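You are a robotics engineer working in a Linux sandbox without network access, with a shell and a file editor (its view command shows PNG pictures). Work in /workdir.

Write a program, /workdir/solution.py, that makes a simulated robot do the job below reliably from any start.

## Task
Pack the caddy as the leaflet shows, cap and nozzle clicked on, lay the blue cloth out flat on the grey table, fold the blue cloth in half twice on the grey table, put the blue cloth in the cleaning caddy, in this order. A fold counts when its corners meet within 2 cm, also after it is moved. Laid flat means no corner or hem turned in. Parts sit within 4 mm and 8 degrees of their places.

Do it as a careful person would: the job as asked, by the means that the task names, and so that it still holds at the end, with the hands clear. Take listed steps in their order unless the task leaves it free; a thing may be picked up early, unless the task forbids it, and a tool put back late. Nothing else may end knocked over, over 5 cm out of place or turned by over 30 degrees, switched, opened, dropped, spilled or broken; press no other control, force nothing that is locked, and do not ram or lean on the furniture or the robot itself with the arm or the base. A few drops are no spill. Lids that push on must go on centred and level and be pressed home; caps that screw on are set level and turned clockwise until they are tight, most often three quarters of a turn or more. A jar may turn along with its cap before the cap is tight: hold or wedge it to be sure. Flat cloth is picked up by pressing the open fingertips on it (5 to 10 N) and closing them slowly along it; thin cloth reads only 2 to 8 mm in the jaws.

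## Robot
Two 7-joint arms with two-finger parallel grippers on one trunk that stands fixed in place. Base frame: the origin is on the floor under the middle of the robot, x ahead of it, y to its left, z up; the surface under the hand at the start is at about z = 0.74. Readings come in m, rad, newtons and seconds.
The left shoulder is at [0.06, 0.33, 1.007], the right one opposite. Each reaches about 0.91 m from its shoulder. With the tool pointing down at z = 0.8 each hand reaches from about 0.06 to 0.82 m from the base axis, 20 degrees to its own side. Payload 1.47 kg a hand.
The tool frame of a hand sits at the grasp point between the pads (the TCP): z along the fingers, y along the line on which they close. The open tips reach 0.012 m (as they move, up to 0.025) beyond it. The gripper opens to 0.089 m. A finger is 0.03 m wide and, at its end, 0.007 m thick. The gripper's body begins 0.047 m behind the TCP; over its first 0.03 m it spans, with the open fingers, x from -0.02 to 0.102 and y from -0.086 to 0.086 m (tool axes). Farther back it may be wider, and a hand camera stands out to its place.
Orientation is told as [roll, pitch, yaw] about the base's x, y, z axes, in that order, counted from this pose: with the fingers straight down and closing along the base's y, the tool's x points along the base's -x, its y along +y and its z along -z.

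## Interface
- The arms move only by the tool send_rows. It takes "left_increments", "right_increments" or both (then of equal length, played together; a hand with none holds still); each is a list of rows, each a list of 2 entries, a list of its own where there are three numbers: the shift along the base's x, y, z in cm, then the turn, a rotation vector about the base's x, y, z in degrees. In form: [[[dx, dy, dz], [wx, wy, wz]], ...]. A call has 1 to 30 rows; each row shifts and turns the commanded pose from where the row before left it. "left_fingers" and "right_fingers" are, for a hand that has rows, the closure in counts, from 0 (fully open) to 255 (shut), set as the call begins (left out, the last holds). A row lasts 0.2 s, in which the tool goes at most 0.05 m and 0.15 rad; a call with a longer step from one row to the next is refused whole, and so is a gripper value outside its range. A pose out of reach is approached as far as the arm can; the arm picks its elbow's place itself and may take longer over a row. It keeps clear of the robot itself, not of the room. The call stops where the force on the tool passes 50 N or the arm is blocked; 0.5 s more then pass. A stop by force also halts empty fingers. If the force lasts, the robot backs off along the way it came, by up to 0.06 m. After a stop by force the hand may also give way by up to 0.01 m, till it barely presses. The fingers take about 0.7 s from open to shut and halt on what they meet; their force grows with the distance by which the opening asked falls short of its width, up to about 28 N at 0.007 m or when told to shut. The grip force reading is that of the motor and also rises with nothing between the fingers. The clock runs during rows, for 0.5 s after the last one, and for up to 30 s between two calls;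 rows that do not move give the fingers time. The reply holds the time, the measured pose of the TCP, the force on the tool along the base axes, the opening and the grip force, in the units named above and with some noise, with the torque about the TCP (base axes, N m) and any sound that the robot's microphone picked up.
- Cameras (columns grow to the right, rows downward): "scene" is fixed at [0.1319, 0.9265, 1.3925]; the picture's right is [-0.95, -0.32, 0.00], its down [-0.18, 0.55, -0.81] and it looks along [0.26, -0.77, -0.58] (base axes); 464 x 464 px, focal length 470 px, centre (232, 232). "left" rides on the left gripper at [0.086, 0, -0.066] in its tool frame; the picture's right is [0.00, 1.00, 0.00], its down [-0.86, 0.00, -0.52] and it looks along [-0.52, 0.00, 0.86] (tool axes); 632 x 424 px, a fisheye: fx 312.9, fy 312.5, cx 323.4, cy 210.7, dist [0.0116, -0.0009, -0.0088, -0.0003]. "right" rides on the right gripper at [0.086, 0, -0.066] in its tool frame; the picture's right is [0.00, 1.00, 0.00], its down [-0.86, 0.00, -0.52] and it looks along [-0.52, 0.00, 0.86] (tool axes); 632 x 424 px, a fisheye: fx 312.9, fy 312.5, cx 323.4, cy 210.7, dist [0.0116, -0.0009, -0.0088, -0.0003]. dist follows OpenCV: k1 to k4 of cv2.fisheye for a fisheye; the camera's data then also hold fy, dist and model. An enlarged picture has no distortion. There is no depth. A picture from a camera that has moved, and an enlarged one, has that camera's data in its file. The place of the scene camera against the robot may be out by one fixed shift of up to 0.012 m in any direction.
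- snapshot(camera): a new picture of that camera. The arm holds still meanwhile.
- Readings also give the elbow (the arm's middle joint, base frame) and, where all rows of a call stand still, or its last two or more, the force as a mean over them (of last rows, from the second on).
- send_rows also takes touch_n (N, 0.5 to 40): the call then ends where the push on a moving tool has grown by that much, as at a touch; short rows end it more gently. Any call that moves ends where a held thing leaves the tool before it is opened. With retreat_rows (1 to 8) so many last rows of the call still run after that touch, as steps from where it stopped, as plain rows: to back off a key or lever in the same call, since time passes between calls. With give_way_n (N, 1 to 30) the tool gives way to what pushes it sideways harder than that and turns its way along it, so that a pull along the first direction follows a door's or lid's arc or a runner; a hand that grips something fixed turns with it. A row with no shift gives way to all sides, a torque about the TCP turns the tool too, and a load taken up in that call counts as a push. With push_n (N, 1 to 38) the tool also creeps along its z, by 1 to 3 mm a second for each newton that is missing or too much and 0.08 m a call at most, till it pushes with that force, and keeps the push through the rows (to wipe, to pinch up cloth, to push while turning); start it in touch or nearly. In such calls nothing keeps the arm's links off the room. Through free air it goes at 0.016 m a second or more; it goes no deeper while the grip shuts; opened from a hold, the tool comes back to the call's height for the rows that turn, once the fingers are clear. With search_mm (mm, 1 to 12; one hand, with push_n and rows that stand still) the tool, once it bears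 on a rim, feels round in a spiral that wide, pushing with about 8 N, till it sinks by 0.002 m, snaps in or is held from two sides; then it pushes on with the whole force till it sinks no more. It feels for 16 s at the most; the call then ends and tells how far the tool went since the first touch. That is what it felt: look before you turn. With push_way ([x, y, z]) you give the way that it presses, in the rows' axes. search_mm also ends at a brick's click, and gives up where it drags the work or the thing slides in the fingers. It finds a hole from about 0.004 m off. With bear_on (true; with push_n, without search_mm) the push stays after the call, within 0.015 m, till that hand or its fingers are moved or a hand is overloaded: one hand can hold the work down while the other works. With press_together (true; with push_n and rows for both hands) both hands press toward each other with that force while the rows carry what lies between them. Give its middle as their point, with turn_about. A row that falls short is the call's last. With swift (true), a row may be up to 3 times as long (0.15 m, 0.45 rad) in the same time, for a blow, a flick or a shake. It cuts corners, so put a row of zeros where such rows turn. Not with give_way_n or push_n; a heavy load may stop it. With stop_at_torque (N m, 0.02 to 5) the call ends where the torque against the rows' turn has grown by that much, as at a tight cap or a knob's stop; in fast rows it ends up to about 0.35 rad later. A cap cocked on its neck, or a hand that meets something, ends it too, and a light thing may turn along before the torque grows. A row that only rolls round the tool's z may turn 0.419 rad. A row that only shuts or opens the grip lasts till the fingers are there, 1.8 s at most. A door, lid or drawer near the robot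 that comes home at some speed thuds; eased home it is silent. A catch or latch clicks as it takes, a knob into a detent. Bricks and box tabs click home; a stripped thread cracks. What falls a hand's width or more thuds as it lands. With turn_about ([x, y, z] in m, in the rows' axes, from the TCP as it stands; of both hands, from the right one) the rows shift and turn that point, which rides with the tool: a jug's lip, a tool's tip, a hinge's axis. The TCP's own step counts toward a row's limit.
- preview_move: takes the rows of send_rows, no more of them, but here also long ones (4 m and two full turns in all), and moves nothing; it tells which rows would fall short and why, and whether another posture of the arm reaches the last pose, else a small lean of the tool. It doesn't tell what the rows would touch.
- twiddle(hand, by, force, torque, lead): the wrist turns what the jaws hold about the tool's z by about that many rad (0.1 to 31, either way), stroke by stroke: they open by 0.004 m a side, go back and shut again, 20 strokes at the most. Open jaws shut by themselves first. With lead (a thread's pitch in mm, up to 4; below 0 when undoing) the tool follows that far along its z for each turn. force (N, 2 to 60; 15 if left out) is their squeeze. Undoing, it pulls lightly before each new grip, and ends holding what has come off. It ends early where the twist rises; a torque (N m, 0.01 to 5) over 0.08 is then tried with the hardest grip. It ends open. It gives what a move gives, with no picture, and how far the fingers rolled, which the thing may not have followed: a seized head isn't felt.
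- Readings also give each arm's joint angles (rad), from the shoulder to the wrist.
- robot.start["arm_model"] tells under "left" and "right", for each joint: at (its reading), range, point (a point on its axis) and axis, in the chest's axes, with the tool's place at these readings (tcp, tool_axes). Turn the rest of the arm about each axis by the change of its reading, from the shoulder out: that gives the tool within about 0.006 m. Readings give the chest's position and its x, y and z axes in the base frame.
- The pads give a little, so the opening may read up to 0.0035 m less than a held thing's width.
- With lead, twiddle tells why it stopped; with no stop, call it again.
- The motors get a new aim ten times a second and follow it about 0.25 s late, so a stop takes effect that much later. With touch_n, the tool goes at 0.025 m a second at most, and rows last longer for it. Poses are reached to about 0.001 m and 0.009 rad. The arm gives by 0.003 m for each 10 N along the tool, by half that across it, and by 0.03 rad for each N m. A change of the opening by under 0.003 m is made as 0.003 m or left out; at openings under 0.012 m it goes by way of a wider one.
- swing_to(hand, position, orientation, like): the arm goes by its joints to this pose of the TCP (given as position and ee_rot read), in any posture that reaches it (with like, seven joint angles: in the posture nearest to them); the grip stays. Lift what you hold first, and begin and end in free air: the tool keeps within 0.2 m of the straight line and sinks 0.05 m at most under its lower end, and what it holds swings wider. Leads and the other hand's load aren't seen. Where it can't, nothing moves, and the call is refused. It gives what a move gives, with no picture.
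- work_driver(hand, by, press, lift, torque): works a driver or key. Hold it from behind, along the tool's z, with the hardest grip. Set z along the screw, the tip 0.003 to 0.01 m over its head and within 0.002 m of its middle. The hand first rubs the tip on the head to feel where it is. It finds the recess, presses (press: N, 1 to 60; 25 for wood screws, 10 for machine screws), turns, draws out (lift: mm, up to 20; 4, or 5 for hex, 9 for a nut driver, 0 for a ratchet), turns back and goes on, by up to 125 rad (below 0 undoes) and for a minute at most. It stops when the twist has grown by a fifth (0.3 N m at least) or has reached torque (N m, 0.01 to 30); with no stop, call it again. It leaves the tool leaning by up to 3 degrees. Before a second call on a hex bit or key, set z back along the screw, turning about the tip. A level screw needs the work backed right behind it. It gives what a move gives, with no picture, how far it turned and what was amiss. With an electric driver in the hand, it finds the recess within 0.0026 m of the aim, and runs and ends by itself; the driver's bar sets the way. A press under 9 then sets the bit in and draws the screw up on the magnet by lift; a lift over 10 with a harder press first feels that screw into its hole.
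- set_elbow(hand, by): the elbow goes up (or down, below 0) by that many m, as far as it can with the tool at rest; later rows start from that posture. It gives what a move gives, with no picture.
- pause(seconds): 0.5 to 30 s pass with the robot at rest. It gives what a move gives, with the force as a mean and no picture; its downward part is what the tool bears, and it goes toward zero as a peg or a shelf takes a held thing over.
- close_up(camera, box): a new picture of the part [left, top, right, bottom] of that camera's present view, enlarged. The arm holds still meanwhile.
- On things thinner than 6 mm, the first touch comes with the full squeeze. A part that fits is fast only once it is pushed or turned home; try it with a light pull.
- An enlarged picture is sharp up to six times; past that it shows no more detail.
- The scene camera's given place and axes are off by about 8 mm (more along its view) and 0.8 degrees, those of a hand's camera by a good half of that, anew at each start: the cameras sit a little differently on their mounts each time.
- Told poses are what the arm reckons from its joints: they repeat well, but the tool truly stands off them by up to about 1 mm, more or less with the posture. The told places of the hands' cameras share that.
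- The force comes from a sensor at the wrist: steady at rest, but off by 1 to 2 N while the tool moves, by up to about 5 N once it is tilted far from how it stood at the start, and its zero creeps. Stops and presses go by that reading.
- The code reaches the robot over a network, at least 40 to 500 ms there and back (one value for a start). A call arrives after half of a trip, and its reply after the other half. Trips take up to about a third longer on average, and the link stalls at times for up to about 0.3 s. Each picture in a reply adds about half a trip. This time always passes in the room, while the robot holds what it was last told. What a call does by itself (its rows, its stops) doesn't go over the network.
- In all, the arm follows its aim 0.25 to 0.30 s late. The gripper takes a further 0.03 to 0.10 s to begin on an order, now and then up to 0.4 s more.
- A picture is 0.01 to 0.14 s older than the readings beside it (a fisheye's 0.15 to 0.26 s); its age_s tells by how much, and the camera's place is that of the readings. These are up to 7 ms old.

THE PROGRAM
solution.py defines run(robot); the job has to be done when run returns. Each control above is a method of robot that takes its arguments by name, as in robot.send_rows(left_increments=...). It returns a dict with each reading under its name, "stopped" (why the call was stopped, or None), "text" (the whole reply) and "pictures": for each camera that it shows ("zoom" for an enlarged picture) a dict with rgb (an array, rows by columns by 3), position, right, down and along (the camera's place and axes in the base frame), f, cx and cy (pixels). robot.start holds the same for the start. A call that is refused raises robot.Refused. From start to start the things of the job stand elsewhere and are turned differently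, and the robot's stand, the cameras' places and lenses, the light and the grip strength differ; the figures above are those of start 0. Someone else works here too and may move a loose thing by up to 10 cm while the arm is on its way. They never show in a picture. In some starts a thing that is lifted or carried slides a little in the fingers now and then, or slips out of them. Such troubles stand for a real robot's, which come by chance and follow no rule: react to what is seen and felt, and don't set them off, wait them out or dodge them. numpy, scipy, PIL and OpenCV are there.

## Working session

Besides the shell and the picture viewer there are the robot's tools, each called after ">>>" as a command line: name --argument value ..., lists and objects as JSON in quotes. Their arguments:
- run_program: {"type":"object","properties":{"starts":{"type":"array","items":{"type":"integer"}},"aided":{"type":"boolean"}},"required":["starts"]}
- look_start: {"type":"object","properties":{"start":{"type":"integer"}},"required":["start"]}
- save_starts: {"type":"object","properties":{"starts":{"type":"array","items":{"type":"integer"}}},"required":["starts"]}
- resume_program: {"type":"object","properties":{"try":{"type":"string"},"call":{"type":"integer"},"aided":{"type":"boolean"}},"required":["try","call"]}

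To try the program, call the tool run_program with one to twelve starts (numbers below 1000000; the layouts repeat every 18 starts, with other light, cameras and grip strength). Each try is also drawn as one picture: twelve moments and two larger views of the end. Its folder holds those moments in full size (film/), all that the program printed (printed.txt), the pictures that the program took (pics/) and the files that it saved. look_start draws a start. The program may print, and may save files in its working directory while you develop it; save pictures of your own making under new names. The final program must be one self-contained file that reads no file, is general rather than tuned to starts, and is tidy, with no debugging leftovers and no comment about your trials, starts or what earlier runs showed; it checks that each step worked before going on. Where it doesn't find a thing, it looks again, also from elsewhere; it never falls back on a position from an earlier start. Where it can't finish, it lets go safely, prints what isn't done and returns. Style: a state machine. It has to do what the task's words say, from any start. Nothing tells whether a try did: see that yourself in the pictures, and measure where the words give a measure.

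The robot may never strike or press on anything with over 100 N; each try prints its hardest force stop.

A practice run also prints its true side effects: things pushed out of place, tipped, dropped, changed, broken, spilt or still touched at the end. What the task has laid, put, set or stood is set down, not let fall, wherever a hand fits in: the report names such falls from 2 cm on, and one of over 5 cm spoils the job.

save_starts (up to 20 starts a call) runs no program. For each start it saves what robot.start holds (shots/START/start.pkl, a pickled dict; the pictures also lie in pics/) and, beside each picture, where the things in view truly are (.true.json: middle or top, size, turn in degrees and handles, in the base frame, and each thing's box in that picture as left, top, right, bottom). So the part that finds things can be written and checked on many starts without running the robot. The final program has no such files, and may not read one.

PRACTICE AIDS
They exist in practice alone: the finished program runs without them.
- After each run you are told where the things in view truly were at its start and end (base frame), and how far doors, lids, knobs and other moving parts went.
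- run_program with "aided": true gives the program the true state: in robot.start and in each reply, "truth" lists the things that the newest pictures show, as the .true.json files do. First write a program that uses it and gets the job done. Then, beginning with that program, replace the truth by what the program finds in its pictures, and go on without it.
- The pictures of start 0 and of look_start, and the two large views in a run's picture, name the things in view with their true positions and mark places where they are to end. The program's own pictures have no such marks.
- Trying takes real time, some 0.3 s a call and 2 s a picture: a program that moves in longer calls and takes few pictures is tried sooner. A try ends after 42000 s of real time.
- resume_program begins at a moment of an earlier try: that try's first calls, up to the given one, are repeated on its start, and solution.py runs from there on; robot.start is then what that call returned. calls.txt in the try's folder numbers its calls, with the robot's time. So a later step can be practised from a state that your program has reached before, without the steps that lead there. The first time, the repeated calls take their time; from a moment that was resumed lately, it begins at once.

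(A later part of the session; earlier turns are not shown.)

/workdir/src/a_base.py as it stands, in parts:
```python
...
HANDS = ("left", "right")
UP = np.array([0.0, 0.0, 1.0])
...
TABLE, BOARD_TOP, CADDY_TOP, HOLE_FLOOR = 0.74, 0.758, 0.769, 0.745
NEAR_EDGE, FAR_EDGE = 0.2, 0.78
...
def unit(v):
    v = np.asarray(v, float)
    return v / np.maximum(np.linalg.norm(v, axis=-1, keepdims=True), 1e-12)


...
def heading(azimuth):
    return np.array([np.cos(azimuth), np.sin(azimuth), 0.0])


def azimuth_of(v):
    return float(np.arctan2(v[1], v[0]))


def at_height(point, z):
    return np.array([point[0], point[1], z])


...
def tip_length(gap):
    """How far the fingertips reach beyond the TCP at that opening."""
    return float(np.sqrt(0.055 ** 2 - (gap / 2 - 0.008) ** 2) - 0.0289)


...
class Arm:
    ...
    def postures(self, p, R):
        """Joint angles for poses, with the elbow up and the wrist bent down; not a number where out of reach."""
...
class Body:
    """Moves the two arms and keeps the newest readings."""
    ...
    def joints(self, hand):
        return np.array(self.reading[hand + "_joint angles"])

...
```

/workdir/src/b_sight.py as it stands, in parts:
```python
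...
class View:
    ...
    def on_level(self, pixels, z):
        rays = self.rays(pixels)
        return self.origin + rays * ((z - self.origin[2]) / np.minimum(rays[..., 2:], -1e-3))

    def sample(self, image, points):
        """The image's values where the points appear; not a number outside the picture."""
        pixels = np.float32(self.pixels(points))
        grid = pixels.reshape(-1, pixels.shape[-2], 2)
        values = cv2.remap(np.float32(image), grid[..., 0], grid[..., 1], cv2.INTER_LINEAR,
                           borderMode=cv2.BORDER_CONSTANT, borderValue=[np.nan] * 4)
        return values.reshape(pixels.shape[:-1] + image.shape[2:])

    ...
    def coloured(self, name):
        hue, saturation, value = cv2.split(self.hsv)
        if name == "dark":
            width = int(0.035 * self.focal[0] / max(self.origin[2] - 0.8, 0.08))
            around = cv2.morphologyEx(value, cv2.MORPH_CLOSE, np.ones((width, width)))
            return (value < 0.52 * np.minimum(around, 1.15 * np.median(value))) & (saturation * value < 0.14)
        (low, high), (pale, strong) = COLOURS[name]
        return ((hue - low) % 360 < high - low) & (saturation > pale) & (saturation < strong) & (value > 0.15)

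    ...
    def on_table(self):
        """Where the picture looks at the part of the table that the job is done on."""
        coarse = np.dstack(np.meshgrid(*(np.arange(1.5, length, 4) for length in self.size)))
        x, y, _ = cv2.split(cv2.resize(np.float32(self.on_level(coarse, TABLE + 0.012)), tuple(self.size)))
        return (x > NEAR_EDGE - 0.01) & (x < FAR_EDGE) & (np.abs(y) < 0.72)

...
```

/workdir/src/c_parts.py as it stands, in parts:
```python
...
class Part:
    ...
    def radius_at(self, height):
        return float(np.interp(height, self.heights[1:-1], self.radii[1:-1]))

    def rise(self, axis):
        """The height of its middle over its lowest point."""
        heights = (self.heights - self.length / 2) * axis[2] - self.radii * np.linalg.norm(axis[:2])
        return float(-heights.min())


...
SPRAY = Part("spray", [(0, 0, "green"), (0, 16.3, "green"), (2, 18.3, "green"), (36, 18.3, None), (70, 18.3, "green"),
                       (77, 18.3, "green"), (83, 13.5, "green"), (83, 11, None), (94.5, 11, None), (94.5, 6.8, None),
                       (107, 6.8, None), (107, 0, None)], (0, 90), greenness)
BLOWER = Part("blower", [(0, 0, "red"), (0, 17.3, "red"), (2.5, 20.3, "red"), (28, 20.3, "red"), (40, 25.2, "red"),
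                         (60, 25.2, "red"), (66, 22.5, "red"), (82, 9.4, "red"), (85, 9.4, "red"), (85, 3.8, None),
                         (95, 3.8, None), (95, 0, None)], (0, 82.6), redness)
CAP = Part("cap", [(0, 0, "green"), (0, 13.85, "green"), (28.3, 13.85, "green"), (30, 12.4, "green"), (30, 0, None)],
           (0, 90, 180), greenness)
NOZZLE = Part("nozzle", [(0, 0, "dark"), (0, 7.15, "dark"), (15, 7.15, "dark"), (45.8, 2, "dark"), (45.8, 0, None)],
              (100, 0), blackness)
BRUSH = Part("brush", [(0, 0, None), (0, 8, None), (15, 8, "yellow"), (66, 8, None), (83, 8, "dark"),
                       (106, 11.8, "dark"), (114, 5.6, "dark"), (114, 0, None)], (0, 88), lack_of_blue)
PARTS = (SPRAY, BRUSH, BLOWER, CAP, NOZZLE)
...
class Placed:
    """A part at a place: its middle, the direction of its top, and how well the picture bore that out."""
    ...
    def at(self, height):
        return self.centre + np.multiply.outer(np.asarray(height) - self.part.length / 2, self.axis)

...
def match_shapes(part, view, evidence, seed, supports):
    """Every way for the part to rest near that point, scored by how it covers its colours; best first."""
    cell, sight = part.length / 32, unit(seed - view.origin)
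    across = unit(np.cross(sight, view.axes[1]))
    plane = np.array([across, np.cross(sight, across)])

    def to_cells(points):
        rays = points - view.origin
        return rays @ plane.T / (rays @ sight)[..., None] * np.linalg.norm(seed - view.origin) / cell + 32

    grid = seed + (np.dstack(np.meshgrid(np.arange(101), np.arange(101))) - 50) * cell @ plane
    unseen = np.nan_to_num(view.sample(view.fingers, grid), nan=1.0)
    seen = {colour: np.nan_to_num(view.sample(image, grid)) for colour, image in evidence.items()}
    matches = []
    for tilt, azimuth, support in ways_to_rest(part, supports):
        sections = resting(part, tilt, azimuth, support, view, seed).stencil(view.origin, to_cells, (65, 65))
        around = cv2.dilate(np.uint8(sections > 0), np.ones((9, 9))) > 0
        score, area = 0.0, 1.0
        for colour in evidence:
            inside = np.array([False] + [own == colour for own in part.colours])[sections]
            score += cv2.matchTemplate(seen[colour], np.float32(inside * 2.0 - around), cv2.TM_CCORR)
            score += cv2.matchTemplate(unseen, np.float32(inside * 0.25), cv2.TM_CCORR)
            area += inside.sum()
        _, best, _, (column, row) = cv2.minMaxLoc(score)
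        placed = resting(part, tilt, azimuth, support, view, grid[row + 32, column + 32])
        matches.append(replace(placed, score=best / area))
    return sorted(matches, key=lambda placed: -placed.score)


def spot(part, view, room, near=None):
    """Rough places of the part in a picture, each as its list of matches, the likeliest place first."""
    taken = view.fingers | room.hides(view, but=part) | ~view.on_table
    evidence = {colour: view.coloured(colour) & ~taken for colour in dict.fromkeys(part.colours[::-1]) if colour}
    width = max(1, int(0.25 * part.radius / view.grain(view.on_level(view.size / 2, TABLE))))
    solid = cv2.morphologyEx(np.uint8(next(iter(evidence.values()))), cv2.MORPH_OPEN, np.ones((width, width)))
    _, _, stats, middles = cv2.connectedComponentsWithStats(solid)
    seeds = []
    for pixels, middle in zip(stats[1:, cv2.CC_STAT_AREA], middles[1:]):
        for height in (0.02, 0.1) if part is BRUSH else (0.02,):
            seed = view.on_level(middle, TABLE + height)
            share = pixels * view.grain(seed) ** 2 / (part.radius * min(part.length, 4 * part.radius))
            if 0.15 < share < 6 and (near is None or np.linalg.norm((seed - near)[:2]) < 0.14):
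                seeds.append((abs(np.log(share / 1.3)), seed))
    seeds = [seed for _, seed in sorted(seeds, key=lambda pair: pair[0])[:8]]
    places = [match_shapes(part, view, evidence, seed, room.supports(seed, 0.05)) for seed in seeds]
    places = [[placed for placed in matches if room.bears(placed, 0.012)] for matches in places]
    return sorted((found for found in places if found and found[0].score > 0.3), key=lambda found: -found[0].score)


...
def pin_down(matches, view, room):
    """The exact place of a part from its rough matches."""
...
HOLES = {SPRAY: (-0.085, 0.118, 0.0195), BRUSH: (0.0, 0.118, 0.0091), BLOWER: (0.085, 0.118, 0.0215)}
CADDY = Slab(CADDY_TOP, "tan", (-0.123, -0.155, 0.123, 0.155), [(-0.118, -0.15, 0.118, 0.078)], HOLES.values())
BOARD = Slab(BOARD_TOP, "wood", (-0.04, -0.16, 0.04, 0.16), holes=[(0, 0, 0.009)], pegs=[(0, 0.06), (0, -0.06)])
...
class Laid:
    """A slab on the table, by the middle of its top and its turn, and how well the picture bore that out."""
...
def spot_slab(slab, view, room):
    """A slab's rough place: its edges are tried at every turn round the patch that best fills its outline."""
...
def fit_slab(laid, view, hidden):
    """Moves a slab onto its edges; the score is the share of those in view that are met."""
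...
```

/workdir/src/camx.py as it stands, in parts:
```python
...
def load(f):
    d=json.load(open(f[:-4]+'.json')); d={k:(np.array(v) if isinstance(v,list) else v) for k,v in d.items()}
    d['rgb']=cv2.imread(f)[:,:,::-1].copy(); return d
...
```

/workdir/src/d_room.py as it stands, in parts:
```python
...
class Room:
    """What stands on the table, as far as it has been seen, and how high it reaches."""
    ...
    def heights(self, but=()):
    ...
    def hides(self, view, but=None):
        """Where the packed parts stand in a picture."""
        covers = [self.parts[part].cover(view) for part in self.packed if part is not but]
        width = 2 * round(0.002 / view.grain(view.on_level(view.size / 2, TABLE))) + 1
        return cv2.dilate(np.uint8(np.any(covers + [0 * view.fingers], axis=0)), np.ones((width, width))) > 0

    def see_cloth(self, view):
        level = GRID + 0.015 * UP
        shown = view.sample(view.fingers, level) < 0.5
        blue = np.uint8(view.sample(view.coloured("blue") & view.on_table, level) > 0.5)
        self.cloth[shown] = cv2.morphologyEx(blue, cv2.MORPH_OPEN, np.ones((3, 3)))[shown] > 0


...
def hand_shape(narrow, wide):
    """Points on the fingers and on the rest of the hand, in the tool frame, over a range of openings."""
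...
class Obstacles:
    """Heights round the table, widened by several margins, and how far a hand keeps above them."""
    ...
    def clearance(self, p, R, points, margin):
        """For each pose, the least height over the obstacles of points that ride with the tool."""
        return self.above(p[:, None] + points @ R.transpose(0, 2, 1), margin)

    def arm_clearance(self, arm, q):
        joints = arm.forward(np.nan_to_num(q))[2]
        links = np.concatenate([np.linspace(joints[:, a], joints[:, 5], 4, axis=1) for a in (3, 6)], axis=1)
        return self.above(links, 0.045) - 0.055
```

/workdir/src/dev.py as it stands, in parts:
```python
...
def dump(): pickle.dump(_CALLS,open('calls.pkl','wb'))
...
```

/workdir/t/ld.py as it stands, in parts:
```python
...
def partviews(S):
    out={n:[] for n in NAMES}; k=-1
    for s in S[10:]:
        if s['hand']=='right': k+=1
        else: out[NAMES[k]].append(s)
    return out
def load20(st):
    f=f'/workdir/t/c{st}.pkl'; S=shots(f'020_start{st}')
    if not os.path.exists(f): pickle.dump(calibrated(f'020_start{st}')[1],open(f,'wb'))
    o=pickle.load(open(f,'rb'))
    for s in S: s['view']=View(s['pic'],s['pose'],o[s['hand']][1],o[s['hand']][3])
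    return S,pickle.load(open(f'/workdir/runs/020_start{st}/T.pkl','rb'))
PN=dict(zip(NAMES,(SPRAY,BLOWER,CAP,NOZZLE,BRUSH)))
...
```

```bash
cd /workdir; python3 - <<'EOF'
s=open('src/b_sight.py').read()
s=s.replace("self.on_level(coarse, TABLE + 0.012)","self.on_level(coarse, TABLE)").replace("(x > NEAR_EDGE - 0.01) & (x < FAR_EDGE)","(x > NEAR_EDGE + 0.002) & (x < FAR_EDGE)")
s=s.replace("            return (value < 0.52 * np.minimum(around, 1.15 * np.median(value))) & (saturation * value < 0.14)",
"            limit = 0.52 * np.minimum(around, 1.15 * np.median(value[self.on_table | (value > 0.5)]))\n            return (value < limit) & (saturation * value < 0.14) & self.on_table")
open('src/b_sight.py','w').write(s)
s=open('src/c_parts.py').read()
s=s.replace("room.hides(view, but=part) | ~view.on_table","room.hides(view, but=part)")
s=s.replace("            if 0.15 < share < 6 and (near is None or np.linalg.norm((seed - near)[:2]) < 0.14):","            close = near is None or np.linalg.norm((seed - near)[:2]) < 0.14\n            if close and 0.15 < share < 6 and NEAR_EDGE - 0.03 < seed[0] < FAR_EDGE and abs(seed[1]) < 0.72:")
s=s.replace("(106, 11.8,","(106, 12.1,")
s=s.replace("unseen = np.nan_to_num(view.sample(view.fingers, grid), nan=1.0)","unseen = np.nan_to_num(view.sample(view.fingers | (~view.on_table & (part is NOZZLE)), grid), nan=1.0)")
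open('src/c_parts.py','w').write(s)
EOF
cat > src/e_plan.py <<'EOF'


# ---------------------------------------------------------------- how to carry a part

STAND_OFF = 0.065
ENTRY = {SPRAY: 0.024, BRUSH: 0.024, BLOWER: 0.024, CAP: 0.024, NOZZLE: 0.01}
BASES = {CAP: (SPRAY, 0.083), NOZZLE: (BLOWER, 0.085)}


class Grip:
    """A way to hold a part: the angle of its top from the back of the hand towards the camera (degrees), the height
    on the part that lies between the pads, how far behind the tips and towards the camera that is (mm), and a cost."""

    def __init__(self, slant, height, depth, shift=0.0, cost=0.0):
        self.slant, self.cost = np.radians(slant), cost
        self.height, self.depth, self.shift = height / 1000, depth / 1000, shift / 1000

    def width(self, part):
        return 2 * part.radius_at(max(self.height - 0.005, 0.003))

    def poses(self, placed):
        """Tool poses all round the part that hold it so, with the jaws closing nearly level."""
        axis = placed.axis
        first = unit(np.cross(axis, UP if abs(axis[2]) < 0.95 else heading(0)))
        turns = np.arange(24)[:, None] * np.pi / 12
        y = np.cos(turns) * first + np.sin(turns) * np.cross(axis, first)
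        x = np.sin(self.slant) * axis + np.cos(self.slant) * np.cross(axis, y)
        R = np.dstack([x, y, np.cross(x, y)])
        R = R[(np.abs(y[:, 2]) < 0.3) & (R[:, 2, 2] < 0.2) & (x[:, 2] > -0.42)]
        return placed.at(self.height) - R @ [self.shift, 0, tip_length(self.width(placed.part)) - self.depth], R


GRIPS = {
    SPRAY: [Grip(0, 66, 11), Grip(40, 60, 15), Grip(70, 52, 11), Grip(90, 50, 15), Grip(-90, 50, 15)],
    BLOWER: [Grip(0, 50, 12), Grip(40, 50, 15), Grip(65, 50, 16), Grip(82.6, 50, 18), Grip(-82.6, 50, 18)],
    BRUSH: [Grip(38, 54, 12), Grip(50, 58, 14), Grip(65, 58, 14), Grip(72, 60, 4.5, cost=0.5), Grip(88, 60, 8.5),
            Grip(-88, 60, 8.5)],
    CAP: [Grip(0, 19, 11), Grip(35, 20, 7, cost=0.2), Grip(75, 19, 8.5), Grip(90, 17, 12), Grip(-90, 15, 12),
          Grip(160, 12, 9, -5), Grip(-110, 14, 7, -3), Grip(180, 13, 13), Grip(90, 28, 12, cost=0.4),
          Grip(90, 2, 12, cost=0.4), Grip(-90, 28, 12, cost=0.4), Grip(-90, 2, 12, cost=0.4)],
    NOZZLE: [Grip(100, 16.5, 6), Grip(95, 16.5, 4.9, cost=0.15), Grip(90, 16.5, 3.7, cost=0.4), Grip(-100, 12, 6.5),
             Grip(100, 0, 8.5, cost=0.3), Grip(-100, 0, 8.5, cost=0.3), Grip(0, 12, 8)]}


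@dataclass
class Hold:
    """A hand at a part: its pose, its joints, how wide it can open there, and what speaks against it."""
    p: np.ndarray
    R: np.ndarray
    q: np.ndarray
    opening: float
    cost: float


@dataclass
class Transfer:
    """One trip of a part: to its seat, or to a free spot where the other hand or another grip takes over."""
    hand: str
    grip: Grip
    pick: Hold
    place: Hold
    target: Placed
    final: bool
    cost: float


def seat_of(part, room):
    """Where the part belongs."""
    if part in BASES:
        base, height = room.parts[BASES[part][0]], BASES[part][1]
        return Placed(part, base.at(height + part.length / 2), base.axis)
    hole = room.slabs[CADDY].place([*HOLES[part][:2], 0])
    return Placed(part, at_height(hole, HOLE_FLOOR + part.length / 2), UP)


def stand_off(p, R, rise=0.0):
    return p - STAND_OFF * R[..., 2] + rise * UP


class Planner:
    """Finds the cheapest chain of one or two trips that brings a part to its seat."""

    def __init__(self, body, room, part, failed=()):
        self.body, self.room, self.part, self.failed = body, room, part, failed
        self.heights = room.heights(but=(part,))
        self.obstacles = Obstacles(self.heights)
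        self.at_seat = Obstacles(room.heights(but=(part, BASES[part][0]))) if part in BASES else self.obstacles
        self.seat = seat_of(part, room)
        self.seats = {(hand, grip): self.holds(hand, grip, [self.seat], self.at_seat, ENTRY[part])[0]
                      for hand, grip in product(HANDS, GRIPS[part])}

    def holds(self, hand, grip, places, obstacles, rise=0.0):
        """For each place of the part, the ways in which that hand can hold it there."""
        poses = [grip.poses(placed) for placed in places]
        owner = np.repeat(np.arange(len(places)), [len(p) for p, _ in poses])
        p, R = (np.concatenate(column) for column in zip(*poses))
        arm, width, found = self.body.arms[hand], grip.width(self.part), [[] for _ in places]
        (fingers, rest), (wide, wide_rest) = (hand_shape(width, width + extra) for extra in (0.009, 0.02))
        keep = np.linalg.norm(p - 0.25 * R[..., 2] - arm.shoulder, axis=1) < 0.73
        for points, margin, least in ((fingers, 0.0025, -0.0005), (rest, 0.008, 0.004)):
            keep[keep] = obstacles.clearance(p[keep], R[keep], points, margin) > least
        p, R, owner = p[keep], R[keep], owner[keep]
        q, back = arm.postures(p, R), stand_off(p, R, rise)
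        slack = np.minimum(arm.slack(q), arm.slack(arm.postures(back, R)))
        height = np.minimum(obstacles.arm_clearance(arm, q), obstacles.clearance(p, R, wide_rest, 0.02) + 0.01)
        roomy = (obstacles.clearance(p, R, wide, 0.008) > -0.0005) & (obstacles.clearance(p, R, wide_rest, 0.008) > 0)
        cost = (3 * np.clip(0.3 - slack, 0, 1) + 15 * np.clip(0.04 - height, 0, 0.04) + 0.5 * ~roomy
                + 0.2 * np.arccos(np.clip(-R[:, 2, 2], -1, 1)) + 1.5 * np.abs(R[:, 2, 1]))
        for other_hand, place, turned in self.failed:
            alike = (np.linalg.norm(p - place, axis=1) < 0.03) & ((R * turned).sum((1, 2)) > 2.8)
            cost += 1.5 * alike * (other_hand == hand)
        for i in np.flatnonzero((slack > 0.02) & (obstacles.arm_clearance(arm, q) > 0)):
            found[owner[i]].append(Hold(p[i], R[i], q[i], width + (0.02 if roomy[i] else 0.009), cost[i]))
        return found

    def trip(self, hand, grip, picks, places, target, extra=0.0):
        now = self.body.joints(hand)
        trips = [Transfer(hand, grip, pick, place, target, target is self.seat, extra + grip.cost + pick.cost
                          + place.cost + 0.04 * (np.abs(pick.q - now).sum() + np.abs(pick.q - place.q).sum()))
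                 for pick, place in product(picks, places)]
        return min(trips, key=lambda trip: trip.cost, default=None)

    def free_spots(self):
        """A few well spread places on the bare table between the arms, with a cost for being hemmed in."""
        x, y = GRID[..., 0], GRID[..., 1]
        room = CELL * cv2.distanceTransform(np.uint8((self.heights < TABLE + 0.002) & (x > NEAR_EDGE)), cv2.DIST_L2, 5)
        merit = np.minimum(room, 0.1) - 0.15 * np.abs(y) - 0.2 * np.clip(x - 0.5, 0, 1)
        merit[(room < self.part.length / 2 + 0.015) | (x < NEAR_EDGE + 0.065) | (np.abs(y) > 0.3)] = -1
        spots = []
        while merit.max() > -1 and len(spots) < 10:
            cell = np.unravel_index(merit.argmax(), merit.shape)
            spots.append((GRID[cell], 6 * max(0.0, 0.09 - room[cell])))
            merit[np.linalg.norm(GRID - GRID[cell], axis=-1) < 0.06] = -1
        return spots

    def stopovers(self):
        """Ways to leave the part on the table, each with the cost of getting it from there to its seat."""
        tilts = [tilt for tilt in self.part.tilts if tilt < 3 and (tilt > 0 or self.part.radius > 0.013)]
        axes = [np.cos(tilt) * UP + np.sin(tilt) * heading(azimuth)
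                for tilt in tilts for azimuth in (np.arange(12) * np.pi / 6 if tilt else (0.0,))]
        pairs = list(product(self.free_spots(), axes))
        places = [Placed(self.part, spot + self.part.rise(axis) * UP, axis) for (spot, _), axis in pairs]
        costs = np.full(len(places), np.inf)
        for (hand, grip), seats in self.seats.items():
            for i, picks in enumerate(self.holds(hand, grip, places, self.obstacles) if seats and places else ()):
                best = [min(holds, key=lambda hold: hold.cost) for holds in (picks, seats) if holds]
                if picks:
                    onward = grip.cost + best[0].cost + best[1].cost + 0.04 * np.abs(best[0].q - best[1].q).sum()
                    costs[i] = min(costs[i], 0.6 + onward + pairs[i][0][1])
        return [(placed, cost) for placed, cost in zip(places, costs) if cost < np.inf]

    def plan(self, placed, patience):
        """The next trip for the part; the less patience is left, the more a stopover counts against it."""
        picks = {key: self.holds(*key, [placed], self.obstacles)[0] for key in self.seats}
        trips = [self.trip(*key, picks[key], self.seats[key], self.seat) for key in self.seats]
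        if min((trip.cost for trip in trips if trip), default=np.inf) > 1.0:
            stopovers = self.stopovers()
            for key in (key for key in self.seats if picks[key] and stopovers):
                holds = self.holds(*key, [target for target, _ in stopovers], self.obstacles)
                trips += [self.trip(*key, picks[key], places, target, cost + 2.0 * (1 - patience))
                          for places, (target, cost) in zip(holds, stopovers)]
        return min((trip for trip in trips if trip), key=lambda trip: trip.cost, default=None)
EOF
cat > t/pl.py <<'EOF'
exec(open('/workdir/t/ld.py').read())
SH=np.array([[.06,.33,1],[.06,-.33,1]])
class Rb: start=pickle.load(open('/workdir/shots/0/start.pkl','rb'))
def desc(h): return 'az%d ln%d c%.2f%s'%(np.degrees(azimuth_of(np.cross(UP,-h.R[:,1])))%360,np.degrees(np.arctan2(h.R[2,0],-h.R[2,2])),h.cost,'' if h.opening-.015>t.grip.width(part) else ' TIGHT')
for st in [int(a) for a in sys.argv[1:]] or (1,2,4,5,6,8,9,10,11,12,14,16):
    S,T=load20(st); f=f'/workdir/t/room{st}.pkl'; room=Room(SH)
    if not os.path.exists(f):
        for slab,vs in((CADDY,(S[1],S[3])),(BOARD,(S[0],S[2]))):
            room.slabs[slab]=max((fit_slab(spot_slab(slab,s['view'],room),s['view'],s['view'].fingers) for s in vs),key=lambda l:l.score)
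        for s in S[:4]: room.see_cloth(s['view'])
        P={}
        for n,vs in partviews(S).items():
            c=np.array(T[n]['centre']); p=max((pin_down(m,s['view'],room) for s in vs for m in spot(PN[n],s['view'],room,near=c)[:2]),key=lambda p:p.score-50*np.linalg.norm(p.centre-c)); P[n]=(p.centre,p.axis)
        pickle.dump(([(l.centre,l.yaw) for l in room.slabs.values()],room.cloth,P),open(f,'wb'))
    L,room.cloth,P=pickle.load(open(f,'rb')); room.slabs={s:Laid(s,*l) for s,l in zip((CADDY,BOARD),L)}; room.parts={PN[n]:Placed(PN[n],*v) for n,v in P.items()}
    b=Body(Rb); print('layout',st)
    for part in PARTS:
        t0=time.time(); pl=Planner(b,room,part); placed=room.parts[part]; line='  %s t%d'%(part.name,np.degrees(placed.tilt))
        for k in range(3):
            t=pl.plan(placed,1-k/2)
            if t is None: line+=' NO PLAN'; break
            line+=' || %s g%d %.2f: %s > %s'%(t.hand[0],np.degrees(t.grip.slant),t.cost,desc(t.pick),desc(t.place))+('' if t.final else ' @%.2f,%.2f'%tuple(t.target.centre[:2]))
            if t.final: break
            placed=t.target
        print(line,'%.1fs'%(time.time()-t0)); room.parts[part]=pl.seat; room.packed.add(part)
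EOF
python3 t/pl.py
```

```text
layout 1
  spray t89 || l g70 1.33: az274 ln-19 c0.07 > az150 ln70 c0.70 0.6s
  brush t0 || r g38 0.75: az270 ln38 c0.15 > az255 ln38 c0.13 0.2s
  blower t0 || l g0 1.08: az29 ln0 c0.02 > az330 ln0 c0.00 @0.30,-0.02 || r g0 0.27: az0 ln0 c0.00 > az270 ln0 c0.04 0.9s
  cap t0 || r g0 0.61: az0 ln0 c0.27 > az270 ln0 c0.00 0.2s
  nozzle t100 || l g95 2.77: az155 ln-5 c0.85 > az149 ln-4 c0.02 @0.42,0.22 || r g95 1.23: az149 ln-4 c0.02 > az255 ln95 c0.38 1.1s
layout 2
  spray t0 || r g40 0.67: az299 ln40 c0.14 > az240 ln40 c0.14 0.2s
  brush t0 || r g38 0.69: az299 ln38 c0.13 > az224 ln38 c0.13 0.3s
  blower t82 || l g65 1.22: az276 ln-17 c0.06 > az90 ln65 c0.55 1.1s
  cap t179 || r g160 2.13: az0 ln-19 c0.07 > az180 ln70 c0.54 @0.44,0.17 || r g75 0.83: az180 ln-14 c0.05 > az59 ln75 c0.26 1.3s
  nozzle t100 || r g100 2.67: az254 ln0 c0.98 TIGHT > az255 ln100 c1.09 0.8s
layout 4
  spray t0 || l g0 1.19: az149 ln0 c0.00 > az29 ln0 c0.00 @0.28,0.00 || r g0 0.19: az14 ln0 c0.00 > az300 ln0 c0.00 1.0s
  brush t0 || l g50 0.71: az75 ln50 c0.17 > az75 ln49 c0.17 0.3s
  blower t82 || l g65 0.83: az85 ln-17 c0.06 > az75 ln65 c0.37 0.2s
  cap t90 NO PLAN 0.6s
  nozzle t99 NO PLAN 0.4s
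layout 5
  spray t89 || l g70 0.85: az95 ln-19 c0.07 > az45 ln70 c0.41 0.1s
  brush t0 || l g38 0.54: az59 ln37 c0.13 > az45 ln38 c0.13 0.2s
  blower t82 || l g65 1.15: az274 ln-17 c0.06 > az45 ln65 c0.54 0.6s
  cap t0 || l g35 0.78: az75 ln34 c0.14 > az29 ln35 c0.12 0.3s
  nozzle t100 || r g95 2.52: az250 ln-5 c1.12 TIGHT > az285 ln95 c0.69 0.5s
layout 6
  spray t0 || l g0 1.01: az74 ln0 c0.00 > az45 ln0 c0.00 @0.50,0.10 || r g0 0.25: az0 ln0 c0.00 > az300 ln0 c0.00 0.8s
  brush t0 || r g38 0.69: az285 ln38 c0.13 > az240 ln38 c0.13 0.2s
  blower t82 || l g82 1.49: az100 ln0 c0.00 > az29 ln0 c0.00 @0.52,0.16 || r g65 0.78: az29 ln-17 c0.06 > az255 ln65 c0.37 0.5s
  cap t89 || r g-110 2.40: az100 ln-20 c0.69 TIGHT > az90 ln-20 c0.07 @0.61,0.00 || r g75 0.82: az270 ln-14 c0.05 > az90 ln75 c0.26 0.8s
  nozzle t99 NO PLAN 0.4s
layout 8
  spray t0 || r g0 0.28: az29 ln0 c0.00 > az315 ln0 c0.00 0.1s
  brush t0 || r g38 0.61: az314 ln38 c0.13 > az255 ln38 c0.13 0.3s
  blower t82 || l g65 1.63: az163 ln-17 c0.06 > az75 ln65 c0.23 @0.55,0.09 || r g0 0.48: az240 ln0 c0.00 > az59 ln0 c0.00 0.5s
  cap t179 || l g-110 2.66: az75 ln69 c0.72 > az90 ln-20 c0.25 @0.30,0.12 || r g75 0.86: az270 ln-14 c0.16 > az90 ln75 c0.26 0.8s
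  nozzle t99 || r g95 1.12: az288 ln-4 c0.02 > az240 ln95 c0.41 0.6s
layout 9
  spray t0 || r g40 0.69: az314 ln40 c0.14 > az255 ln40 c0.14 0.2s
  brush t0 || l g38 0.59: az59 ln37 c0.13 > az75 ln38 c0.13 0.3s
  blower t82 || l g65 0.80: az112 ln-17 c0.06 > az59 ln65 c0.37 0.1s
  cap t90 || r g-90 1.64: az287 ln0 c0.00 > az270 ln0 c0.00 @0.62,0.06 || r g75 1.15: az89 ln-14 c0.05 > az255 ln75 c0.36 1.7s
  nozzle t99 || l g100 2.37: az105 ln0 c0.01 > az29 ln0 c0.00 @0.29,0.01 || r g100 1.67: az29 ln0 c0.00 > az150 ln100 c1.36 1.0s
layout 10
  spray t89 NO PLAN 0.6s
  brush t0 || l g50 0.66: az75 ln49 c0.17 > az75 ln49 c0.17 0.2s
  blower t82 || l g-82 1.67: az251 ln0 c0.00 > az29 ln0 c0.00 @0.50,-0.18 || r g65 0.87: az210 ln-17 c0.06 > az75 ln65 c0.37 0.6s
  cap t179 || l g-110 2.30: az90 ln69 c0.52 > az360 ln-20 c0.07 @0.46,-0.22 || r g75 0.99: az180 ln-14 c0.05 > az270 ln75 c0.44 1.1s
  nozzle t100 NO PLAN 0.3s
layout 11
  spray t90 || l g70 1.17: az99 ln-20 c0.07 > az59 ln70 c0.72 0.6s
  brush t0 || r g38 0.67: az300 ln37 c0.13 > az270 ln38 c0.13 0.2s
  blower t82 || l g-82 1.46: az99 ln0 c0.00 > az119 ln0 c0.00 @0.50,0.13 || r g65 0.87: az300 ln-17 c0.06 > az255 ln65 c0.37 0.4s
  cap t90 || r g75 0.93: az32 ln-15 c0.05 > az240 ln75 c0.47 0.3s
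  nozzle t99 || r g95 1.58: az215 ln-4 c0.02 > az255 ln95 c0.82 0.6s
layout 12
  spray t89 || l g70 1.01: az259 ln-19 c0.07 > az59 ln70 c0.41 0.6s
  brush t0 || l g38 0.54: az74 ln38 c0.13 > az59 ln38 c0.13 0.3s
  blower t82 NO PLAN 0.6s
  cap t0 || l g35 0.81: az74 ln34 c0.12 > az59 ln35 c0.21 0.3s
  nozzle t100 NO PLAN 0.4s
layout 14
  spray t89 NO PLAN 0.5s
  brush t0 || l g38 0.59: az60 ln38 c0.13 > az59 ln38 c0.13 0.3s
  blower t0 || l g0 0.22: az29 ln0 c0.00 > az330 ln0 c0.00 0.2s
  cap t90 || l g-90 1.88: az36 ln0 c0.06 > az360 ln0 c0.00 @0.30,-0.08 || r g75 0.87: az180 ln-14 c0.05 > az255 ln75 c0.26 0.9s
  nozzle t99 NO PLAN 0.4s
layout 16
  spray t0 || l g40 0.84: az29 ln39 c0.38 > az59 ln39 c0.14 0.2s
  brush t0 || l g38 0.59: az60 ln38 c0.13 > az59 ln38 c0.13 0.3s
  blower t82 NO PLAN 0.4s
  cap t0 || r g35 0.87: az315 ln35 c0.12 > az285 ln35 c0.12 0.3s
  nozzle t99 || l g90 4.22: az211 ln-9 c1.20 TIGHT > az210 ln-10 c0.03 @0.40,0.15 || r g90 1.96: az210 ln-10 c0.03 > az300 ln90 c0.99 1.0s
```

```bash
cd /workdir; cat > t/pl2.py <<'EOF'
exec(open('/workdir/t/ld.py').read())
SH=np.array([[.06,.33,1],[.06,-.33,1]])
class Rb: start=pickle.load(open('/workdir/shots/0/start.pkl','rb'))
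for st,part in ((4,CAP),(6,NOZZLE),(10,SPRAY),(12,BLOWER),(14,SPRAY),(16,BLOWER),(5,NOZZLE),(16,NOZZLE)):
    room=Room(SH); L,room.cloth,P=pickle.load(open(f'/workdir/t/room{st}.pkl','rb')); room.slabs={s:Laid(s,*l) for s,l in zip((CADDY,BOARD),L)}; room.parts={PN[n]:Placed(PN[n],*v) for n,v in P.items()}
    for p in PARTS[:PARTS.index(part)]: room.parts[p]=seat_of(p,room)
    b=Body(Rb); arm=b.arms['left']; arm.high[[3,5]]=3.15,3.0; ob=Obstacles(room.heights(but=(part,))); placed=room.parts[part]; print(st,part.name,placed.centre,placed.axis,room.slabs[BOARD].own(placed.centre))
    for g in GRIPS[part][:8]:
        p,R=g.poses(placed); w=g.width(part); f,r=hand_shape(w,w+.009); q=arm.postures(p,R) if len(p) else []
        if len(p): print('   g%d/%d'%(np.degrees(g.slant),1000*g.height),' '.join('[roll%d f%d r%d J4 %.2f J6 %.2f J7 %.1f]'%(np.degrees(Ri[2,1]),1000*a,1000*c,qq[3],qq[5],qq[6]) for Ri,a,c,qq in zip(R,ob.clearance(p,R,f,.0025),ob.clearance(p,R,r,.008),q)))
EOF
python3 t/pl2.py
```

```text
4 cap [0.2227 0.4643 0.7538] [-0.4069  0.9135 -0.    ] [ 0.0517  0.1765 -0.0042]
   g0/19 [roll-14 f-7 r-37 J4 2.15 J6 1.68 J7 2.9] [roll0 f-1 r-28 J4 2.15 J6 1.68 J7 -3.1] [roll14 f-7 r-37 J4 2.15 J6 1.68 J7 -2.8]
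   g75/19 [roll0 f1 r44 J4 3.04 J6 0.60 J7 0.7] [roll-14 f-4 r28 J4 2.84 J6 0.79 J7 1.0] [roll14 f-4 r28 J4 nan J6 nan J7 nan]
   g90/17 [roll0 f1 r29 J4 nan J6 nan J7 nan] [roll-14 f-4 r23 J4 2.92 J6 0.69 J7 1.4] [roll14 f-4 r31 J4 nan J6 nan J7 nan]
   g-90/15 [roll-14 f-4 r31 J4 nan J6 nan J7 nan] [roll0 f1 r29 J4 nan J6 nan J7 nan] [roll14 f-19 r23 J4 2.92 J6 0.69 J7 -1.7]
   g160/12 [roll0 f-8 r-5 J4 2.68 J6 1.26 J7 3.1] [roll-14 f-13 r-21 J4 2.62 J6 1.29 J7 2.8] [roll14 f-4 r-4 J4 2.73 J6 1.25 J7 -2.9]
   g-110/14 [roll-14 f-5 r24 J4 nan J6 nan J7 nan] [roll0 f-9 r21 J4 3.13 J6 0.54 J7 -1.0] [roll14 f-20 r11 J4 2.92 J6 0.76 J7 -1.1]
   g180/13 [roll0 f-19 r-42 J4 2.44 J6 1.51 J7 -3.1] [roll-14 f-25 r-53 J4 2.44 J6 1.51 J7 2.9] [roll14 f-15 r-47 J4 2.44 J6 1.51 J7 -2.8]
6 nozzle [0.5319 0.311  0.7639] [-0.9845 -0.0245 -0.1736] [ 0.0101 -0.0512  0.0059]
   g100/16 [roll0 f-7 r38 J4 2.21 J6 0.61 J7 -3.1] [roll-14 f-5 r39 J4 2.18 J6 0.67 J7 2.7] [roll14 f-11 r35 J4 2.15 J6 0.72 J7 -2.6]
   g95/16 [roll0 f-6 r39 J4 2.30 J6 0.48 J7 -3.1] [roll-14 f-4 r39 J4 2.27 J6 0.55 J7 2.7] [roll14 f-10 r34 J4 2.24 J6 0.61 J7 -2.5]
   g90/16 [roll0 f-5 r40 J4 2.38 J6 0.34 J7 -3.0] [roll-14 f-3 r39 J4 2.34 J6 0.44 J7 2.5] [roll14 f-8 r30 J4 2.31 J6 0.50 J7 -2.4]
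   g-100/12 [roll-14 f-10 r35 J4 2.13 J6 0.72 J7 0.5] [roll0 f-7 r38 J4 2.19 J6 0.62 J7 0.1] [roll14 f-5 r39 J4 2.17 J6 0.68 J7 -0.4]
   g100/0 [roll0 f-7 r38 J4 2.14 J6 0.64 J7 -3.1] [roll-14 f-5 r36 J4 2.12 J6 0.69 J7 2.7] [roll14 f-10 r35 J4 2.09 J6 0.74 J7 -2.6]
   g-100/0 [roll-14 f-10 r35 J4 2.09 J6 0.74 J7 0.5] [roll0 f-7 r38 J4 2.14 J6 0.64 J7 0.1] [roll14 f-5 r36 J4 2.12 J6 0.69 J7 -0.4]
   g0/12 [roll-14 f-21 r-80 J4 nan J6 nan J7 nan] [roll0 f-17 r-71 J4 nan J6 nan J7 nan] [roll14 f-16 r-77 J4 nan J6 nan J7 nan]
10 spray [0.2998 0.3888 0.7583] [-0.9523  0.3053  0.0003] [-0.0138 -0.2352  0.0003]
   g0/66 [roll-14 f-4 r-32 J4 nan J6 nan J7 nan] [roll0 f3 r-23 J4 nan J6 nan J7 nan] [roll14 f-4 r-32 J4 nan J6 nan J7 nan]
   g70/52 [roll0 f2 r40 J4 nan J6 nan J7 nan] [roll-14 f-4 r26 J4 3.02 J6 0.52 J7 1.5] [roll14 f-4 r-59 J4 nan J6 nan J7 nan]
   g90/50 [roll0 f3 r49 J4 3.02 J6 0.39 J7 2.6] [roll-14 f-4 r31 J4 2.87 J6 0.61 J7 2.2] [roll14 f-4 r31 J4 3.07 J6 0.33 J7 -2.9]
   g-90/50 [roll-14 f-4 r31 J4 3.07 J6 0.33 J7 0.2] [roll0 f3 r49 J4 3.02 J6 0.39 J7 -0.5] [roll14 f-4 r31 J4 2.87 J6 0.61 J7 -1.0]
12 blower [0.7317 0.196  0.766 ] [ 0.8347 -0.5355  0.1285] [-0.0704 -0.2321  0.0079]
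   g0/50 [roll-14 f-50 r-293 J4 nan J6 nan J7 nan] [roll0 f-44 r-284 J4 nan J6 nan J7 nan] [roll14 f-34 r-289 J4 nan J6 nan J7 nan]
   g65/50 [roll0 f-28 r-106 J4 nan J6 nan J7 nan] [roll-14 f-18 r-97 J4 nan J6 nan J7 nan] [roll14 f-33 r-116 J4 nan J6 nan J7 nan]
   g82/50 [roll0 f-33 r-61 J4 1.08 J6 1.06 J7 -0.4] [roll-14 f-23 r-49 J4 1.24 J6 0.92 J7 -0.1] [roll14 f-39 r-79 J4 0.74 J6 1.34 J7 -0.6]
   g-82/50 [roll-14 f-39 r-48 J4 0.74 J6 1.34 J7 2.6] [roll0 f-33 r-26 J4 1.08 J6 1.05 J7 2.8] [roll14 f-23 r1 J4 1.24 J6 0.92 J7 3.1]
14 spray [0.4376 0.2573 0.7583] [-0.1016 -0.9948  0.0001] [-0.1115 -0.0307  0.0003]
   g0/66 [roll-14 f-66 r-107 J4 1.76 J6 1.81 J7 2.6] [roll0 f-71 r-98 J4 1.76 J6 1.81 J7 2.8] [roll14 f-79 r-107 J4 1.76 J6 1.81 J7 3.1]
   g70/52 [roll0 f2 r-34 J4 2.47 J6 0.66 J7 -0.9] [roll-14 f-4 r-48 J4 2.62 J6 0.45 J7 -0.4] [roll14 f-4 r-41 J4 2.24 J6 0.94 J7 -1.1]
   g90/50 [roll0 f3 r0 J4 2.56 J6 0.45 J7 -1.5] [roll-14 f-4 r-7 J4 nan J6 nan J7 nan] [roll14 f-4 r-7 J4 2.31 J6 0.82 J7 -1.5]
   g-90/50 [roll-14 f-4 r31 J4 2.31 J6 0.82 J7 1.6] [roll0 f3 r-43 J4 2.56 J6 0.45 J7 1.6] [roll14 f-4 r-52 J4 nan J6 nan J7 nan]
16 blower [0.2438 0.4276 0.766 ] [0.2043 0.9705 0.1278] [-0.1088 -0.155   0.0081]
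   g0/50 [roll-14 f0 r-11 J4 2.09 J6 1.71 J7 3.0] [roll0 f9 r0 J4 2.09 J6 1.71 J7 -3.0] [roll14 f0 r-11 J4 2.09 J6 1.71 J7 -2.8]
   g65/50 [roll0 f6 r47 J4 2.95 J6 0.71 J7 0.4] [roll-14 f-2 r29 J4 2.81 J6 0.85 J7 0.8] [roll14 f-2 r29 J4 3.03 J6 0.67 J7 -0.0]
   g82/50 [roll0 f8 r54 J4 nan J6 nan J7 nan] [roll-14 f0 r34 J4 2.96 J6 0.68 J7 1.2] [roll14 f0 r34 J4 nan J6 nan J7 nan]
   g-82/50 [roll-14 f0 r34 J4 nan J6 nan J7 nan] [roll0 f8 r54 J4 nan J6 nan J7 nan] [roll14 f0 r34 J4 2.96 J6 0.68 J7 -1.9]
5 nozzle [0.2047 0.3086 0.7459] [ 0.3279  0.9286 -0.1737] [ 0.0285 -0.1893 -0.012 ]
   g100/16 [roll0 f1 r29 J4 nan J6 nan J7 nan] [roll-14 f-3 r13 J4 3.14 J6 0.74 J7 1.5] [roll14 f-3 r-280 J4 nan J6 nan J7 nan]
   g95/16 [roll0 f0 r28 J4 nan J6 nan J7 nan] [roll-14 f-3 r13 J4 3.12 J6 0.76 J7 1.3] [roll14 f-3 r-278 J4 nan J6 nan J7 nan]
   g90/16 [roll0 f0 r27 J4 nan J6 nan J7 nan] [roll-14 f-3 r12 J4 3.10 J6 0.78 J7 1.2] [roll14 f-3 r-275 J4 nan J6 nan J7 nan]
   g-100/12 [roll-14 f-3 r-279 J4 nan J6 nan J7 nan] [roll0 f1 r29 J4 nan J6 nan J7 nan] [roll14 f-3 r14 J4 3.14 J6 0.75 J7 -1.7]
   g100/0 [roll0 f1 r29 J4 nan J6 nan J7 nan] [roll-14 f-3 r21 J4 3.14 J6 0.75 J7 1.5] [roll14 f-3 r-279 J4 nan J6 nan J7 nan]
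   g-100/0 [roll-14 f-3 r-279 J4 nan J6 nan J7 nan] [roll0 f1 r29 J4 nan J6 nan J7 nan] [roll14 f-3 r21 J4 3.14 J6 0.75 J7 -1.6]
   g0/12 [roll-14 f-25 r-95 J4 2.23 J6 1.68 J7 2.8] [roll0 f-30 r-87 J4 2.23 J6 1.68 J7 3.1] [roll14 f-20 r-95 J4 2.22 J6 1.68 J7 -2.9]
16 nozzle [0.3437 0.3451 0.7639] [ 0.843   0.5091 -0.1736] [-0.0362 -0.0477  0.006 ]
   g100/16 [roll0 f1 r38 J4 2.92 J6 0.46 J7 0.5] [roll-14 f-3 r30 J4 2.78 J6 0.67 J7 0.9] [roll14 f-3 r39 J4 2.98 J6 0.39 J7 -0.1]
   g95/16 [roll0 f0 r40 J4 2.85 J6 0.57 J7 0.4] [roll-14 f-3 r31 J4 2.72 J6 0.74 J7 0.8] [roll14 f-1 r44 J4 2.91 J6 0.52 J7 -0.1]
   g90/16 [roll0 f0 r43 J4 2.77 J6 0.67 J7 0.4] [roll-14 f-7 r30 J4 2.65 J6 0.82 J7 0.7] [roll14 f0 r46 J4 2.84 J6 0.63 J7 -0.1]
   g-100/12 [roll-14 f-3 r39 J4 3.00 J6 0.40 J7 3.0] [roll0 f-7 r38 J4 2.93 J6 0.47 J7 -2.6] [roll14 f-12 r32 J4 2.79 J6 0.67 J7 -2.3]
   g100/0 [roll0 f-7 r38 J4 2.97 J6 0.47 J7 0.5] [roll-14 f-12 r32 J4 2.83 J6 0.67 J7 0.9] [roll14 f-3 r36 J4 3.04 J6 0.40 J7 -0.1]
   g-100/0 [roll-14 f-3 r36 J4 3.04 J6 0.40 J7 3.1] [roll0 f-7 r38 J4 2.97 J6 0.47 J7 -2.6] [roll14 f-12 r32 J4 2.83 J6 0.67 J7 -2.2]
   g0/12 [roll-14 f-12 r-77 J4 1.40 J6 2.24 J7 3.0] [roll0 f-12 r-69 J4 1.40 J6 2.24 J7 -3.0] [roll14 f-16 r-77 J4 1.40 J6 2.24 J7 -2.7]
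```

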